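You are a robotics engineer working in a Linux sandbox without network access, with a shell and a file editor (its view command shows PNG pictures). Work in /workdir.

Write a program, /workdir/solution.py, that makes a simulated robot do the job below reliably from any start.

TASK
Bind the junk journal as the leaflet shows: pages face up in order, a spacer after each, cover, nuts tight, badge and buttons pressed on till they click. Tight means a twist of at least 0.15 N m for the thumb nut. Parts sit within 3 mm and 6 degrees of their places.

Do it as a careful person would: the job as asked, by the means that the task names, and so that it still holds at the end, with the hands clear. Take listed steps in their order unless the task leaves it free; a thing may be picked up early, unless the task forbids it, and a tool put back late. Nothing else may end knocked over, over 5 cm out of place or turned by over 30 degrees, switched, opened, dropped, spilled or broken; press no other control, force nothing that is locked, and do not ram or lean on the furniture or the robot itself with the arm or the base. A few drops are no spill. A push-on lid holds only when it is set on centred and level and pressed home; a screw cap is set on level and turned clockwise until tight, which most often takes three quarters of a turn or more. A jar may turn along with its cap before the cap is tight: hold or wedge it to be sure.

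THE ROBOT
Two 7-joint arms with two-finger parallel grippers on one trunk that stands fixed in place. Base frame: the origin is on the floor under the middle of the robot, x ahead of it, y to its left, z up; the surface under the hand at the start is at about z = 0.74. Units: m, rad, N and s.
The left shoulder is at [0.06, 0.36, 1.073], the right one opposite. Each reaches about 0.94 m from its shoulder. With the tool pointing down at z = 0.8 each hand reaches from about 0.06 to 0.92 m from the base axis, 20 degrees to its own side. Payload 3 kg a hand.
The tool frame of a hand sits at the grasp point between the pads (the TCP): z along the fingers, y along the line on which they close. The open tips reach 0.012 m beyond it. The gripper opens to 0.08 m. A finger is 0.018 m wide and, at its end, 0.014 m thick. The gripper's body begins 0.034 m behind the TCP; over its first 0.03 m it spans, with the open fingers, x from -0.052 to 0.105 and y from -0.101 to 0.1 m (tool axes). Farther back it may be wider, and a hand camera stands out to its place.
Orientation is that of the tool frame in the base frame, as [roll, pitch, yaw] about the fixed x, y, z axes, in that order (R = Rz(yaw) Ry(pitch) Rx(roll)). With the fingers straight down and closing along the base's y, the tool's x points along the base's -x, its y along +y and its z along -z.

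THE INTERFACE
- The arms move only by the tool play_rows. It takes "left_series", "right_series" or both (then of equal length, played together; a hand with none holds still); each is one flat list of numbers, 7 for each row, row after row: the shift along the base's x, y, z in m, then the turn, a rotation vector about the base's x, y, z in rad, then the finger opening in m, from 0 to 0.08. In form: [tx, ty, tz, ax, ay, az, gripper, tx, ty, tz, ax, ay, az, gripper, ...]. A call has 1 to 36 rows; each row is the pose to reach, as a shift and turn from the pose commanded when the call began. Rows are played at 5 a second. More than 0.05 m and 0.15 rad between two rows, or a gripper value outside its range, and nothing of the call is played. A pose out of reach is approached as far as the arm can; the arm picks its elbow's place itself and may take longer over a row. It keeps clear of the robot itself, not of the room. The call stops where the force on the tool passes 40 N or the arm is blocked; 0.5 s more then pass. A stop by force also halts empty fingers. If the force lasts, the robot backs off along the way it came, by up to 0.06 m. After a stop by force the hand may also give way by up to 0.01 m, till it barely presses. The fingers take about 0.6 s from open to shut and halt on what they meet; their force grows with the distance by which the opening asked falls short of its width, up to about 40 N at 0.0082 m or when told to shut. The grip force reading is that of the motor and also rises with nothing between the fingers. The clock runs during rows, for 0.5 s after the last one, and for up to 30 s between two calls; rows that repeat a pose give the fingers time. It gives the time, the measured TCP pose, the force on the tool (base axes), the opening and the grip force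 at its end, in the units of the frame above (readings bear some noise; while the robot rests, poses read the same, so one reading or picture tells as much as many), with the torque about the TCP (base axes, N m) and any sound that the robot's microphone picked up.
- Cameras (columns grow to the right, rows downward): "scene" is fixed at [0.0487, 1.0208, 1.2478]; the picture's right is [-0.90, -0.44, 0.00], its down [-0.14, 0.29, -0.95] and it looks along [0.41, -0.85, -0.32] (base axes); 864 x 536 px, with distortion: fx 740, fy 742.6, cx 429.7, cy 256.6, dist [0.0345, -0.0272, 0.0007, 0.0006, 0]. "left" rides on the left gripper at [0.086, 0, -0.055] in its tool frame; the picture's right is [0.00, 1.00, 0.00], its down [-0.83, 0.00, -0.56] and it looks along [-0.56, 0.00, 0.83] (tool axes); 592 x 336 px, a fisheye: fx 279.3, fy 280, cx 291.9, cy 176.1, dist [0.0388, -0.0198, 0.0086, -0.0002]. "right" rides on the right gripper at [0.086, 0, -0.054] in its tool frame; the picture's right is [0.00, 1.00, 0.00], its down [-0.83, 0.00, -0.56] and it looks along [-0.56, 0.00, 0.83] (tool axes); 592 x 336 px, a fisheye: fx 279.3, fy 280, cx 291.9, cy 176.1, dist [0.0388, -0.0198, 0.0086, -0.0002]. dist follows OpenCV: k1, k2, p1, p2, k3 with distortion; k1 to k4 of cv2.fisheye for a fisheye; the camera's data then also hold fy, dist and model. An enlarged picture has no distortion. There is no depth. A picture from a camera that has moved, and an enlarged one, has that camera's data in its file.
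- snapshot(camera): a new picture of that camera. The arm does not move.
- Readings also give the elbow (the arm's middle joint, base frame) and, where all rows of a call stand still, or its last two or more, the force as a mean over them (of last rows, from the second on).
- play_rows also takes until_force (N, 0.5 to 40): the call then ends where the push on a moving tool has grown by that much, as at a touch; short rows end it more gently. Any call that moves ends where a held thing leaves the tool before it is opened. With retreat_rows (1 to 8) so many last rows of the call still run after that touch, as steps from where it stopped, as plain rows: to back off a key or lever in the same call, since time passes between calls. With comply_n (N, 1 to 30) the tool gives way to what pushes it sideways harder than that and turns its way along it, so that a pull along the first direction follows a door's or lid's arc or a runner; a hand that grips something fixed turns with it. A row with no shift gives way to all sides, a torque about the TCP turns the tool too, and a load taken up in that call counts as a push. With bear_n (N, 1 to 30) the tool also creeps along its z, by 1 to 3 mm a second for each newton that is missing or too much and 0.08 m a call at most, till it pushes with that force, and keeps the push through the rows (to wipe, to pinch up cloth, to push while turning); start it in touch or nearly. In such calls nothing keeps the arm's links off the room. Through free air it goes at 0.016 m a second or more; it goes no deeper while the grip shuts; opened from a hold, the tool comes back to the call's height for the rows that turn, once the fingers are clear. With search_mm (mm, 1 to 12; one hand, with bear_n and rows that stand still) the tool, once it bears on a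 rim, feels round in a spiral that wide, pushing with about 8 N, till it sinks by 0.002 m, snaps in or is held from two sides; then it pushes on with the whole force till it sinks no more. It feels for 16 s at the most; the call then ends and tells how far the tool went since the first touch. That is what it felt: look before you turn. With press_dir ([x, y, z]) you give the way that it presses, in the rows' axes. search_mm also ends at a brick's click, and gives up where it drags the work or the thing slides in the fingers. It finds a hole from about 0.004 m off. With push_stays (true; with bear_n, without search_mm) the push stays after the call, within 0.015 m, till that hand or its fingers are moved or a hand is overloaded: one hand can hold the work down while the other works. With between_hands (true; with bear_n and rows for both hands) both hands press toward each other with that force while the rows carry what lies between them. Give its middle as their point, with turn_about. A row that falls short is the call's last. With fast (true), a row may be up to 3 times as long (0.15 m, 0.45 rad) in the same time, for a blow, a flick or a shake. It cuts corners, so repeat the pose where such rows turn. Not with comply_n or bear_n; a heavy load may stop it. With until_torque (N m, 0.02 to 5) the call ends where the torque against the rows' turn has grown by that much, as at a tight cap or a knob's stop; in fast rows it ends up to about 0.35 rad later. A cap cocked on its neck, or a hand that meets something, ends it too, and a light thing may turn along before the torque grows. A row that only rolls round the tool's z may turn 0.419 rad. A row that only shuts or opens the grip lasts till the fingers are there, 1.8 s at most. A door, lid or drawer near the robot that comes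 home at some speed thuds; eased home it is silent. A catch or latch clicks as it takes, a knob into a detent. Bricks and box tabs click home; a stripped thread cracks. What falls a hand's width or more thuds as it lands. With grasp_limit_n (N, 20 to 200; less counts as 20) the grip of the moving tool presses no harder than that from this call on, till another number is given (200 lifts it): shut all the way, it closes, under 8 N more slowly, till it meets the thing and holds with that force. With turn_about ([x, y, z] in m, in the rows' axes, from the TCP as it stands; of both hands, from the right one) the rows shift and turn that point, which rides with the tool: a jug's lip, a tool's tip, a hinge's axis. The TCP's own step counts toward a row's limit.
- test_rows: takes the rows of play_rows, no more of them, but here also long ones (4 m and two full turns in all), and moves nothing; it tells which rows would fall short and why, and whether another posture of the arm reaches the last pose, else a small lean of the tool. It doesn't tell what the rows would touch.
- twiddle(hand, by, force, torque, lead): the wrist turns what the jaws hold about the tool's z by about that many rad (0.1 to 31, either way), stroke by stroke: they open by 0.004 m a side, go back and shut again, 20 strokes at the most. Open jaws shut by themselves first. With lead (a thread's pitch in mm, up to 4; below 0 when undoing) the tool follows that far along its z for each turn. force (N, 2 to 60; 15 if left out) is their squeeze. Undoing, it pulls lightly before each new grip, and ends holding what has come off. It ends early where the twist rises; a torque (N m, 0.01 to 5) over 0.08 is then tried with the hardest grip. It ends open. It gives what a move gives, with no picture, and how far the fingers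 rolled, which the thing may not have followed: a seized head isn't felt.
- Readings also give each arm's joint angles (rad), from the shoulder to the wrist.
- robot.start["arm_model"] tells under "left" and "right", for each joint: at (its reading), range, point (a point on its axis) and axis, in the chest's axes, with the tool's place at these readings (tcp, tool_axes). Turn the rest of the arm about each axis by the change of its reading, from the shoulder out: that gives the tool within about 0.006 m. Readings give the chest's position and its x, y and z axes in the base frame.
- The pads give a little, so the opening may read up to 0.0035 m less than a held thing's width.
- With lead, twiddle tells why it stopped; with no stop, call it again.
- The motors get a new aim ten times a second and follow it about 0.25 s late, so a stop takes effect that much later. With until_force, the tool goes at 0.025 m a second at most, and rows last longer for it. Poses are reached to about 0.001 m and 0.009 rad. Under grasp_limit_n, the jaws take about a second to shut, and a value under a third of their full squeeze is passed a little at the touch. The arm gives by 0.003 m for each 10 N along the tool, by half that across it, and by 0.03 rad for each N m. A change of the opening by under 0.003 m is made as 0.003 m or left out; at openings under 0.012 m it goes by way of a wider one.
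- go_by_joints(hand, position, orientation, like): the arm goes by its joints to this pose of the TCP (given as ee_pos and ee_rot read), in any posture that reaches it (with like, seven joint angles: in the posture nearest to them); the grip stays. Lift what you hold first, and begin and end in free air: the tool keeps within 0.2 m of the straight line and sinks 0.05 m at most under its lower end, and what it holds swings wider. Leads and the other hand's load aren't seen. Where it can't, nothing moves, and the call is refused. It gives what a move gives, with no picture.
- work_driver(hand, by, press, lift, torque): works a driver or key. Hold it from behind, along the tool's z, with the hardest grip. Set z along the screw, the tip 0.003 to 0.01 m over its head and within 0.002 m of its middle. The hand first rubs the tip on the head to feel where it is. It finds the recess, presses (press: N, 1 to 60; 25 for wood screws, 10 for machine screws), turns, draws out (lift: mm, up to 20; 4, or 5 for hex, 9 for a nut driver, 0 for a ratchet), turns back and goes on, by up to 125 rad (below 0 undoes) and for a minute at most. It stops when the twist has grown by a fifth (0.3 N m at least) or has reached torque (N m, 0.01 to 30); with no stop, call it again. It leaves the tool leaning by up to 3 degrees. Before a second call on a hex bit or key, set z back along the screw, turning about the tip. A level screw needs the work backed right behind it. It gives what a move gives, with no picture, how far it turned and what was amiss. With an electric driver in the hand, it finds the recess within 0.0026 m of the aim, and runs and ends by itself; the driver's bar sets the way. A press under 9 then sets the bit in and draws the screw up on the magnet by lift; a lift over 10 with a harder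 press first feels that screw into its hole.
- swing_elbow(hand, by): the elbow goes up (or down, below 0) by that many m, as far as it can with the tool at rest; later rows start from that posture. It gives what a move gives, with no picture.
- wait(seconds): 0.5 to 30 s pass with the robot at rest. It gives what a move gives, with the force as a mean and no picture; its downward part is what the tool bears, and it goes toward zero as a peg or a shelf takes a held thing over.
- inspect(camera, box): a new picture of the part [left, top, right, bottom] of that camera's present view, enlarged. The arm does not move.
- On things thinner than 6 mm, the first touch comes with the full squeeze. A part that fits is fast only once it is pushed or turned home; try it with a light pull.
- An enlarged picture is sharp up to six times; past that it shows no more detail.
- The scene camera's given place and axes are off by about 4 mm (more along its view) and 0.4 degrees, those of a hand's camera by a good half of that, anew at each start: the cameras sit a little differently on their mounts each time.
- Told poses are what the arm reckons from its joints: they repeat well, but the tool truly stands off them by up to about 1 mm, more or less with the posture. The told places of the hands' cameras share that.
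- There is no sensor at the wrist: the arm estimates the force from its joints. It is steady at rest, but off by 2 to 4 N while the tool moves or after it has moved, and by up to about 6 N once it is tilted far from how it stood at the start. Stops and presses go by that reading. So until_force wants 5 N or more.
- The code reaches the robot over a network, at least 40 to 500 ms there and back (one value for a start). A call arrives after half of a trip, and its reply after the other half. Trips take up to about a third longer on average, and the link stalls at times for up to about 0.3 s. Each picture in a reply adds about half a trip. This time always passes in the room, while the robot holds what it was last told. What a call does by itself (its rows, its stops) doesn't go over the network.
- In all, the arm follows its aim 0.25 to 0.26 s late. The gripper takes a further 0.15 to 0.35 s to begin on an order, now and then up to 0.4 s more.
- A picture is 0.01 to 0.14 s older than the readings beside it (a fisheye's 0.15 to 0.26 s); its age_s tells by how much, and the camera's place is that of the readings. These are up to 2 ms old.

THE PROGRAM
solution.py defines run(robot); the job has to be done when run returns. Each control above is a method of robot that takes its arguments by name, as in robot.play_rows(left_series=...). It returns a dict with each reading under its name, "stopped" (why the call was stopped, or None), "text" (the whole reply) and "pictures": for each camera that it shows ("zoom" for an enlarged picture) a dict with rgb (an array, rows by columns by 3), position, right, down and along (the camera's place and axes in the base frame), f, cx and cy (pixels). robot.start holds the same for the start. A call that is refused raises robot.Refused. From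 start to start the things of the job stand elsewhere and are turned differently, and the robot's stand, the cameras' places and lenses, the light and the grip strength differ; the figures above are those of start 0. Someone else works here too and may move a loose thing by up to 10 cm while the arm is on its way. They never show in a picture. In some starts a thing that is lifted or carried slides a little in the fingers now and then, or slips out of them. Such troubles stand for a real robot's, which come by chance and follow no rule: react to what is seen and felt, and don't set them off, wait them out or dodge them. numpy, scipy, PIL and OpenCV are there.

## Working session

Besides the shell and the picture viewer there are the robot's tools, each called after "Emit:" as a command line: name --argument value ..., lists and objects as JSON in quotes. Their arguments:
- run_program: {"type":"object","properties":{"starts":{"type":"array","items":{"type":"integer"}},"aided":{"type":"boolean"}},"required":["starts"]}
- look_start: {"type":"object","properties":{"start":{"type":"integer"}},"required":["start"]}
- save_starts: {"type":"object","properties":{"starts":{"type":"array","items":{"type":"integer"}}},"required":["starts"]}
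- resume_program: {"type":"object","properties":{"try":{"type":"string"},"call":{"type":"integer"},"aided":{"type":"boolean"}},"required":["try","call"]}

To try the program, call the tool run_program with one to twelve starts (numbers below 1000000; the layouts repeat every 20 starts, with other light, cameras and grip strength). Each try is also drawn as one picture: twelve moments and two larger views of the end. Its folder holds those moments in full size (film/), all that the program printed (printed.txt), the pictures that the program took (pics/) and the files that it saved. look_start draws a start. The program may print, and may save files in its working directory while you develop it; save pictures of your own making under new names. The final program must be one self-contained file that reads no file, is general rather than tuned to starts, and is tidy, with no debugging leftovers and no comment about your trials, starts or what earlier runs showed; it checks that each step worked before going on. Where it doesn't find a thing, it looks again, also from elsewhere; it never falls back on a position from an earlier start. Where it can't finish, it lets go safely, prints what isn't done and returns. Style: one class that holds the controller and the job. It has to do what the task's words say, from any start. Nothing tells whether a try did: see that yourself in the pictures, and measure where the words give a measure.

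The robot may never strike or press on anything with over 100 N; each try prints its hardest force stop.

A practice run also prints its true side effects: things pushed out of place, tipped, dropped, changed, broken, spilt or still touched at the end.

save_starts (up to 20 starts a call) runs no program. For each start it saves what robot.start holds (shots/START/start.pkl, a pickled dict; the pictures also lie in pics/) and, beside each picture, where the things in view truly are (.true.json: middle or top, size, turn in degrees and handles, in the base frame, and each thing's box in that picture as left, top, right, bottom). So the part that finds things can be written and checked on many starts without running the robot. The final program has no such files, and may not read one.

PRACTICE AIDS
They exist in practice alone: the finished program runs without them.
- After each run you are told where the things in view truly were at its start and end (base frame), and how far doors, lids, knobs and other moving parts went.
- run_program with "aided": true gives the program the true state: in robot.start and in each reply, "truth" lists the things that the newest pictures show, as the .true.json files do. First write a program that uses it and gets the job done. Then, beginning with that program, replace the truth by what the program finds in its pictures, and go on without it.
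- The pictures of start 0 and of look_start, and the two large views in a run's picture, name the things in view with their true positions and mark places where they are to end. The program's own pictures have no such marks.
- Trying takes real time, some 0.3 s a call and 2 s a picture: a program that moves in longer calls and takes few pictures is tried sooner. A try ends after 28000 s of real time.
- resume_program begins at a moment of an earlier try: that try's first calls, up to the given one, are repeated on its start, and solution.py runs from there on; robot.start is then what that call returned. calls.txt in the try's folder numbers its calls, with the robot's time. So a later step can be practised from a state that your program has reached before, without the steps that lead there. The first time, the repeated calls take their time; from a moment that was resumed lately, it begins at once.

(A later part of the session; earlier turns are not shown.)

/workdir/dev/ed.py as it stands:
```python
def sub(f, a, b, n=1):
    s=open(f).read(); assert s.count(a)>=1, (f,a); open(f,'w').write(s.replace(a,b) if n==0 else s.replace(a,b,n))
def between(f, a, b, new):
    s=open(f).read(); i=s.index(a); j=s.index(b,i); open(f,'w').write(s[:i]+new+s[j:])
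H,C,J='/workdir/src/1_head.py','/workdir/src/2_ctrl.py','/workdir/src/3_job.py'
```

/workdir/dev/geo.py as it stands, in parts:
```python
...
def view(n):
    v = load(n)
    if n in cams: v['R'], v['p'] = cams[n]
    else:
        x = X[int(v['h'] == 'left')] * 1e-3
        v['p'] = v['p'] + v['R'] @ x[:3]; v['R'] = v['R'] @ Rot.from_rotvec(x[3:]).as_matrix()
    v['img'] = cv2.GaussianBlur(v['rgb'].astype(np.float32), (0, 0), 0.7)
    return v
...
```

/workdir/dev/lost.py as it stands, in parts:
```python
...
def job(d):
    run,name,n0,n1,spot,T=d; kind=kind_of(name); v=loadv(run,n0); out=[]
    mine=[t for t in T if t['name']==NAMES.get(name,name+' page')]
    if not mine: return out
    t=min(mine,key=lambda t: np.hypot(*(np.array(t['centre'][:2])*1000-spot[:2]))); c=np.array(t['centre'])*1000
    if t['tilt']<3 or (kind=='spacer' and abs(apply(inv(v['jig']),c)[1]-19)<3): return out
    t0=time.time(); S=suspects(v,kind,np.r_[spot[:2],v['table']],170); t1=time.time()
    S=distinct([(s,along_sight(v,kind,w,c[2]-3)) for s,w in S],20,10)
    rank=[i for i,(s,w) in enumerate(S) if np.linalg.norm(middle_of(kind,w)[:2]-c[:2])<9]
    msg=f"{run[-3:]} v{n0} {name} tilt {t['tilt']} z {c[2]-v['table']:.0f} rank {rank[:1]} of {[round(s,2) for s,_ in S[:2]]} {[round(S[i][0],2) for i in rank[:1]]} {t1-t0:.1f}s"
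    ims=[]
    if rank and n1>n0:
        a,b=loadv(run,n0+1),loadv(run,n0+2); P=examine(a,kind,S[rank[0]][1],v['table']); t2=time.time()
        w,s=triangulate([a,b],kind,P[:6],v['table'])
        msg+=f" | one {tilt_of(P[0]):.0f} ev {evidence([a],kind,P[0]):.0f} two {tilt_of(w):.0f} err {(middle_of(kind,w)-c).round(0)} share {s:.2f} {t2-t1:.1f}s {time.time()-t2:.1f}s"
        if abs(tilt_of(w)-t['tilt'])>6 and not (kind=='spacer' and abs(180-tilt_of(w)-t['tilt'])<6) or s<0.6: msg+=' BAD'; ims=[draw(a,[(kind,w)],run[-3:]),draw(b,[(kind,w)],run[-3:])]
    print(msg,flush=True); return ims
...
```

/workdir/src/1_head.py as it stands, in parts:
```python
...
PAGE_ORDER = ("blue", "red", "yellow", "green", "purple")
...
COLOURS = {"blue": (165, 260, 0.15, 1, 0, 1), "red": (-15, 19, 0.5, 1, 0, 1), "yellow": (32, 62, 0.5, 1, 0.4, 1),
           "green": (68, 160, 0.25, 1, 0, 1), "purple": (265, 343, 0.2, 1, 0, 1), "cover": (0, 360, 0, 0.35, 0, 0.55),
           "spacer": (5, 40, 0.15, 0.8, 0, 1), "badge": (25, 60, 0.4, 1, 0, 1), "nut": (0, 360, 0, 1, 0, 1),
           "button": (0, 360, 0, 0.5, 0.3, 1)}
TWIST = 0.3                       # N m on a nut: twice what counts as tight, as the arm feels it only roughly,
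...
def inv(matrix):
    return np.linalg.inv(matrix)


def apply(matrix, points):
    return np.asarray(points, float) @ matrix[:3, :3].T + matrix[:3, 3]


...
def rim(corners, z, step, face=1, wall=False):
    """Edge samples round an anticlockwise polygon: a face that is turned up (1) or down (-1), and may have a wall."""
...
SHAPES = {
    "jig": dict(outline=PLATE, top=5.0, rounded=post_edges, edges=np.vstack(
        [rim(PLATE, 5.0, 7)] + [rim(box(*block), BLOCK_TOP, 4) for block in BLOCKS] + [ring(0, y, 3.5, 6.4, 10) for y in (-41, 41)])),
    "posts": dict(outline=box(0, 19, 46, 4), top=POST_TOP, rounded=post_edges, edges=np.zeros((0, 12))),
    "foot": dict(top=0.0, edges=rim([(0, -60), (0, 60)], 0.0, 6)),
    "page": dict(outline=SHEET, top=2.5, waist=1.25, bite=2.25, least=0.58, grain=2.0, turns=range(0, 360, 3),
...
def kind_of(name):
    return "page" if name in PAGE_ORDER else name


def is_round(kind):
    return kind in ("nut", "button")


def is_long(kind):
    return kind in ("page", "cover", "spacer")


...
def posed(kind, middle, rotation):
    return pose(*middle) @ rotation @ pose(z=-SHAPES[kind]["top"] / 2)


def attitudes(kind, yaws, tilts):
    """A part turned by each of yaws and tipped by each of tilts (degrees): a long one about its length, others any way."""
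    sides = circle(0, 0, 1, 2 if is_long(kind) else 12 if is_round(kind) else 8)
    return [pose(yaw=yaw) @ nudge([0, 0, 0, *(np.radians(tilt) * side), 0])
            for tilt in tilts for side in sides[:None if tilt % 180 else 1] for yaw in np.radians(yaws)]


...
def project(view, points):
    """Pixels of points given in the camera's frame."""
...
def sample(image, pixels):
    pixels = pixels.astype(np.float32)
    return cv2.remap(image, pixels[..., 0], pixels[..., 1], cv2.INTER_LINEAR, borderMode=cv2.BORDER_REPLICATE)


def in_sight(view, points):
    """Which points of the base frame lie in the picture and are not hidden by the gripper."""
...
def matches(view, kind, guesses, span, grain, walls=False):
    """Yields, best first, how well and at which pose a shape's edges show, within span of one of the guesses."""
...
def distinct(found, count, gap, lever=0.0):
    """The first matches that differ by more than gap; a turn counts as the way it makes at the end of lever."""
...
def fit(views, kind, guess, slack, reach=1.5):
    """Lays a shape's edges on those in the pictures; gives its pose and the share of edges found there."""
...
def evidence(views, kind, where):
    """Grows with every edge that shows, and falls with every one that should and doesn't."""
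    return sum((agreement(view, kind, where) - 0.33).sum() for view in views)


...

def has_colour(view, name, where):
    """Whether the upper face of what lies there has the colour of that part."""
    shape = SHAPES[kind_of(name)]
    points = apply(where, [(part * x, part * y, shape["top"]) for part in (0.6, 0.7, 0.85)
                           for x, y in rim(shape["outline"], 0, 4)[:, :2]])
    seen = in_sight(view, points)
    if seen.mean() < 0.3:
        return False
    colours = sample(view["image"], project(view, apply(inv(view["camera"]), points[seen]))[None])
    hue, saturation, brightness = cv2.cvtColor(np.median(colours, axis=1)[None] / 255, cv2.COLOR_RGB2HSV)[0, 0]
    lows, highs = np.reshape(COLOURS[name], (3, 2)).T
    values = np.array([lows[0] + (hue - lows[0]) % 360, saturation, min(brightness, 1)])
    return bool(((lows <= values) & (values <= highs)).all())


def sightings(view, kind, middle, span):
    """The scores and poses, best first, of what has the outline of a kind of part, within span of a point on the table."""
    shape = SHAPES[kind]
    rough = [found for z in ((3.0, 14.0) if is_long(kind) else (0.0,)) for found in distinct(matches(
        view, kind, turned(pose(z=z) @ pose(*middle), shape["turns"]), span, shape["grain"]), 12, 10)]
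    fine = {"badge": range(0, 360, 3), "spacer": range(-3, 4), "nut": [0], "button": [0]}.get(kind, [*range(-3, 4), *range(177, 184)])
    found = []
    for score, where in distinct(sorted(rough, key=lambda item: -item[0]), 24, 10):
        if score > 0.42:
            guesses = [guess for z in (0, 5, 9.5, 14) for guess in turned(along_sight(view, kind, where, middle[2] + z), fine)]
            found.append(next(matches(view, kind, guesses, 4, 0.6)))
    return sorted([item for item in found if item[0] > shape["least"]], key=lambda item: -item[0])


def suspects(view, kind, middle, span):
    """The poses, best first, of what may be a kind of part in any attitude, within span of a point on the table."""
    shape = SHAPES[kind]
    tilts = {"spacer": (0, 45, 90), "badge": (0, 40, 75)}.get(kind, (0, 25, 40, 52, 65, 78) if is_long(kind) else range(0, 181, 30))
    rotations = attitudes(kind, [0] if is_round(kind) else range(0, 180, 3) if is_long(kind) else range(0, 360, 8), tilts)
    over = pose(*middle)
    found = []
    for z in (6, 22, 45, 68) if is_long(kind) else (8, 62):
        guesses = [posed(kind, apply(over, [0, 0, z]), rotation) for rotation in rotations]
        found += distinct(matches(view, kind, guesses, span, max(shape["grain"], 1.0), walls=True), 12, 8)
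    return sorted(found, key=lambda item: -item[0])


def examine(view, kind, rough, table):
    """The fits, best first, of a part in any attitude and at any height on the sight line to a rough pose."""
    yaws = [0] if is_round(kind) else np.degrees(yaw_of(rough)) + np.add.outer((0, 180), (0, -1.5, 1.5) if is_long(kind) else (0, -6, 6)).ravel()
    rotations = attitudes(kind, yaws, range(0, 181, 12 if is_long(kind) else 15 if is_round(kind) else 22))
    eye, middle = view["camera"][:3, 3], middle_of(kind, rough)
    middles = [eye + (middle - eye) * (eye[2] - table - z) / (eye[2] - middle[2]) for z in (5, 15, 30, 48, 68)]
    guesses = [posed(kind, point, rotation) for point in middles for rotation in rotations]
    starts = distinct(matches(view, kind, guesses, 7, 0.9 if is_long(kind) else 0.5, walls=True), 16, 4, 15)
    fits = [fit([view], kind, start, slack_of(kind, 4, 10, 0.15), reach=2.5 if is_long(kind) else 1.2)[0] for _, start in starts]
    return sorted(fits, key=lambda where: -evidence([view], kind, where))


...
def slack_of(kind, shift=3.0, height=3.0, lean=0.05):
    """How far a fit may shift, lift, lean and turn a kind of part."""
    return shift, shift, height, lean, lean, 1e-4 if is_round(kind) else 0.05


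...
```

```bash
cd /workdir; python3 - <<'E'
exec(open('/workdir/dev/ed.py').read())
between(H,'def suspects(','def examine(','''def suspects(view, name, middle, span):
    """The poses, best first, of what may be that part in any attitude, within span of a point on the table."""
    kind = kind_of(name)
    found = []
    for tilts in {"spacer": ([0], [90]), "badge": ([0], [40, 75])}.get(
            kind, ([0, 25], [40, 52], [65, 78]) if is_long(kind) else ([0, 180], [30, 60, 90, 120, 150])):
        rotations = attitudes(kind, [0] if is_round(kind) else range(0, 180, 3) if is_long(kind) else range(0, 360, 8), tilts)
        for z in (6, 22, 45, 68) if is_long(kind) else (8, 62):
            guesses = [posed(kind, middle + [0, 0, z], rotation) for rotation in rotations]
            rough = matches(view, kind, guesses, span, max(SHAPES[kind]["grain"], 1.0), walls=kind not in ("page", "cover"))
            found += [where for _, where in distinct(rough, 10, 8) if may_be(view, name, where)]
    fits = [fit([view], kind, where, slack_of(kind, 4, 10, 0.15), reach=2.0)[0] for where in found]
    return sorted([(evidence([view], kind, where), where) for where in fits], key=lambda item: -item[0])


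''')
between(H,'def has_colour(','def sightings(','''def has_colour(view, name, where):
    """Whether the upper face of what lies there has the colour of that part."""
    shape = SHAPES[kind_of(name)]
    points = apply(where, [(part * x, part * y, shape["top"]) for part in (0.6, 0.7, 0.85)
                           for x, y in rim(shape["outline"], 0, 4)[:, :2]])
    seen = in_sight(view, points)
    if seen.mean() < 0.3:
        return False
    colours = sample(view["image"], project(view, apply(inv(view["camera"]), points[seen]))[None])
    hue, saturation, brightness = cv2.cvtColor(np.median(colours, axis=1)[None] / 255, cv2.COLOR_RGB2HSV)[0, 0]
    lows, highs = np.reshape(COLOURS[name], (3, 2)).T
    values = np.array([lows[0] + (hue - lows[0]) % 360, saturation, min(brightness, 1)])
    return bool(((lows <= values) & (values <= highs)).all())


def may_be(view, name, where):
    return has_colour(view, name, where) or (kind_of(name) in ("page", "cover") and has_colour(view, "back", where))


''')
sub(H,'"button": (0, 360, 0, 0.5, 0.3, 1)}','"button": (0, 360, 0, 0.5, 0.3, 1), "back": (20, 45, 0.3, 0.7, 0.25, 1)}')
sub(H,'return "page" if name in PAGE_ORDER else name','return "page" if name in PAGE_ORDER + ("back",) else name')
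E
sed -i 's/S=suspects(v,kind,np.r_\[spot\[:2\],v\[.table.\]\],170)/S=suspects(v,name,np.r_[spot[:2],v["table"]],170)/; s/if rank and n1>n0:/if rank and n1>n0 and 0:/' dev/lost.py
sed -i 's/round(s,2) for s,_ in S\[:2\]/round(s) for s,_ in S[:5]/; s/round(S\[i\]\[0\],2)/round(S[i][0])/' dev/lost.py; OMP_NUM_THREADS=1 python3 dev/lost.py | sort -k3,3
```

```text
302 v128 badge tilt 13 z 48 rank [0] of [39, 6, 5, 5, 4] [39] 5.3s
306 v132 badge tilt 180 z 4 rank [0] of [43, 4, 3, -1, -6] [43] 6.8s
308 v187 badge tilt 180 z 4 rank [] of [10, 8, 7, 3] [] 5.0s
300 v14 blue tilt 24 z 20 rank [2] of [34, 23, 21, 19, 15] [21] 8.5s
306 v14 blue tilt 163 z 11 rank [5] of [20, 17, 16, 14, 12] [12] 7.8s
308 v14 blue tilt 3 z 19 rank [0] of [85, 58, 26, 22, 21] [85] 9.5s
311 v14 blue tilt 61 z 32 rank [0] of [67, 25, 24, 23, 20] [67] 7.7s
315 v14 blue tilt 11 z 16 rank [3] of [53, 51, 20, 19, 15] [19] 8.8s
302 v158 button tilt 180 z 4 rank [0] of [26, 11, 9, 7, 5] [26] 1.3s
306 v138 button tilt 180 z 4 rank [0] of [21, 4, 1, 0, -1] [21] 1.6s
308 v192 button tilt 180 z 4 rank [] of [27, 13, 13, 13, 10] [] 1.5s
308 v197 button tilt 90 z 9 rank [] of [18, 14, 14, 13, 12] [] 1.3s
302 v103 cover tilt 11 z 16 rank [0] of [101, 31, 24, 22, 19] [101] 9.5s
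306 v107 cover tilt 3 z 62 rank [0] of [77, 14, 11, 10, 10] [77] 11.7s
311 v117 cover tilt 21 z 14 rank [0] of [62, 23, 13, 11, 10] [62] 10.1s
308 v106 green tilt 158 z 9 rank [2] of [33, 32, 27, 19, 17] [27] 6.2s
311 v89 green tilt 13 z 15 rank [0] of [53, 30, 19, 16, 13] [53] 8.1s
315 v78 green tilt 10 z 14 rank [0] of [74, 39, 27, -1, -3] [74] 10.7s
300 v127 nut tilt 9 z 7 rank [0] of [49, 48, 42, 21, 13] [49] 1.9s
300 v134 nut tilt 149 z 16 rank [6] of [46, 39, 25, 18, 14] [11] 2.6s
302 v120 nut tilt 167 z 44 rank [0] of [49, 29, 15, 12, 11] [49] 1.9s
306 v114 nut tilt 12 z 7 rank [0] of [39, 33, 11, 11, 10] [39] 2.2s
306 v123 nut tilt 180 z 6 rank [] of [8, 5, 5, 4, 4] [] 2.1s
308 v164 nut tilt 180 z 28 rank [0] of [46, 22, 15, 14, 11] [46] 1.6s
308 v176 nut tilt 90 z 34 rank [2] of [34, 28, 16, 14, 14] [16] 1.7s
315 v122 nut tilt 34 z 28 rank [4] of [33, 18, 17, 17, 16] [16] 1.7s
315 v130 nut tilt 34 z 28 rank [4] of [36, 17, 17, 16, 13] [13] 2.0s
300 v93 purple tilt 14 z 16 rank [0] of [59, 45, 38, 36, 29] [59] 7.7s
302 v90 purple tilt 34 z 66 rank [0] of [60, 39, 18, 13, 12] [60] 8.1s
306 v96 purple tilt 32 z 65 rank [0] of [40, 27, 18, 15, 12] [40] 10.3s
308 v134 purple tilt 20 z 20 rank [2] of [44, 39, 26, 25, 23] [26] 6.4s
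315 v91 purple tilt 12 z 15 rank [0] of [39, 27, 10, 6, -10] [39] 6.3s
300 v30 red tilt 180 z 24 rank [0] of [73, 32, 28, 25, 22] [73] 9.4s
302 v41 red tilt 60 z 55 rank [3] of [23, 21, 20, 19, 19] [19] 9.4s
306 v33 red tilt 26 z 64 rank [2] of [41, 33, 29, 23, 22] [29] 9.0s
308 v53 red tilt 92 z 50 rank [] of [43, 7, 2, -5, -31] [] 7.3s
311 v32 red tilt 7 z 7 rank [0] of [48, 33, 24, 20, 19] [48] 7.7s
315 v32 red tilt 8 z 27 rank [0] of [43, 27, 23, 21, 12] [43] 7.7s
300 v63 spacer tilt 15 z 15 rank [2] of [73, 66, 66, 57, 28] [66] 3.2s
306 v84 spacer tilt 180 z 3 rank [0] of [42, 35, 28, 25, 24] [42] 4.2s
308 v123 spacer tilt 16 z 17 rank [0] of [62, 49, 32, 31, 26] [62] 3.1s
311 v112 spacer tilt 35 z 14 rank [17] of [77, 35, 25, 20, 19] [-3] 3.1s
311 v20 spacer tilt 3 z 21 rank [1] of [83, 78, 68, 30, 29] [78] 3.2s
315 v20 spacer tilt 8 z 22 rank [1] of [79, 74, 66, 41, 25] [74] 3.5s
315 v73 spacer tilt 180 z 3 rank [3] of [68, 67, 46, 35, 27] [35] 5.2s
302 v52 yellow tilt 164 z 5 rank [0] of [51, 17, 14, 14, 13] [51] 6.9s
306 v44 yellow tilt 53 z 55 rank [0] of [47, 27, 26, 19, 19] [47] 10.0s
308 v73 yellow tilt 24 z 15 rank [0] of [59, 37, 34, 28, 27] [59] 7.4s
311 v58 yellow tilt 8 z 12 rank [0] of [39, 25, 19, 15, 12] [39] 7.4s
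```

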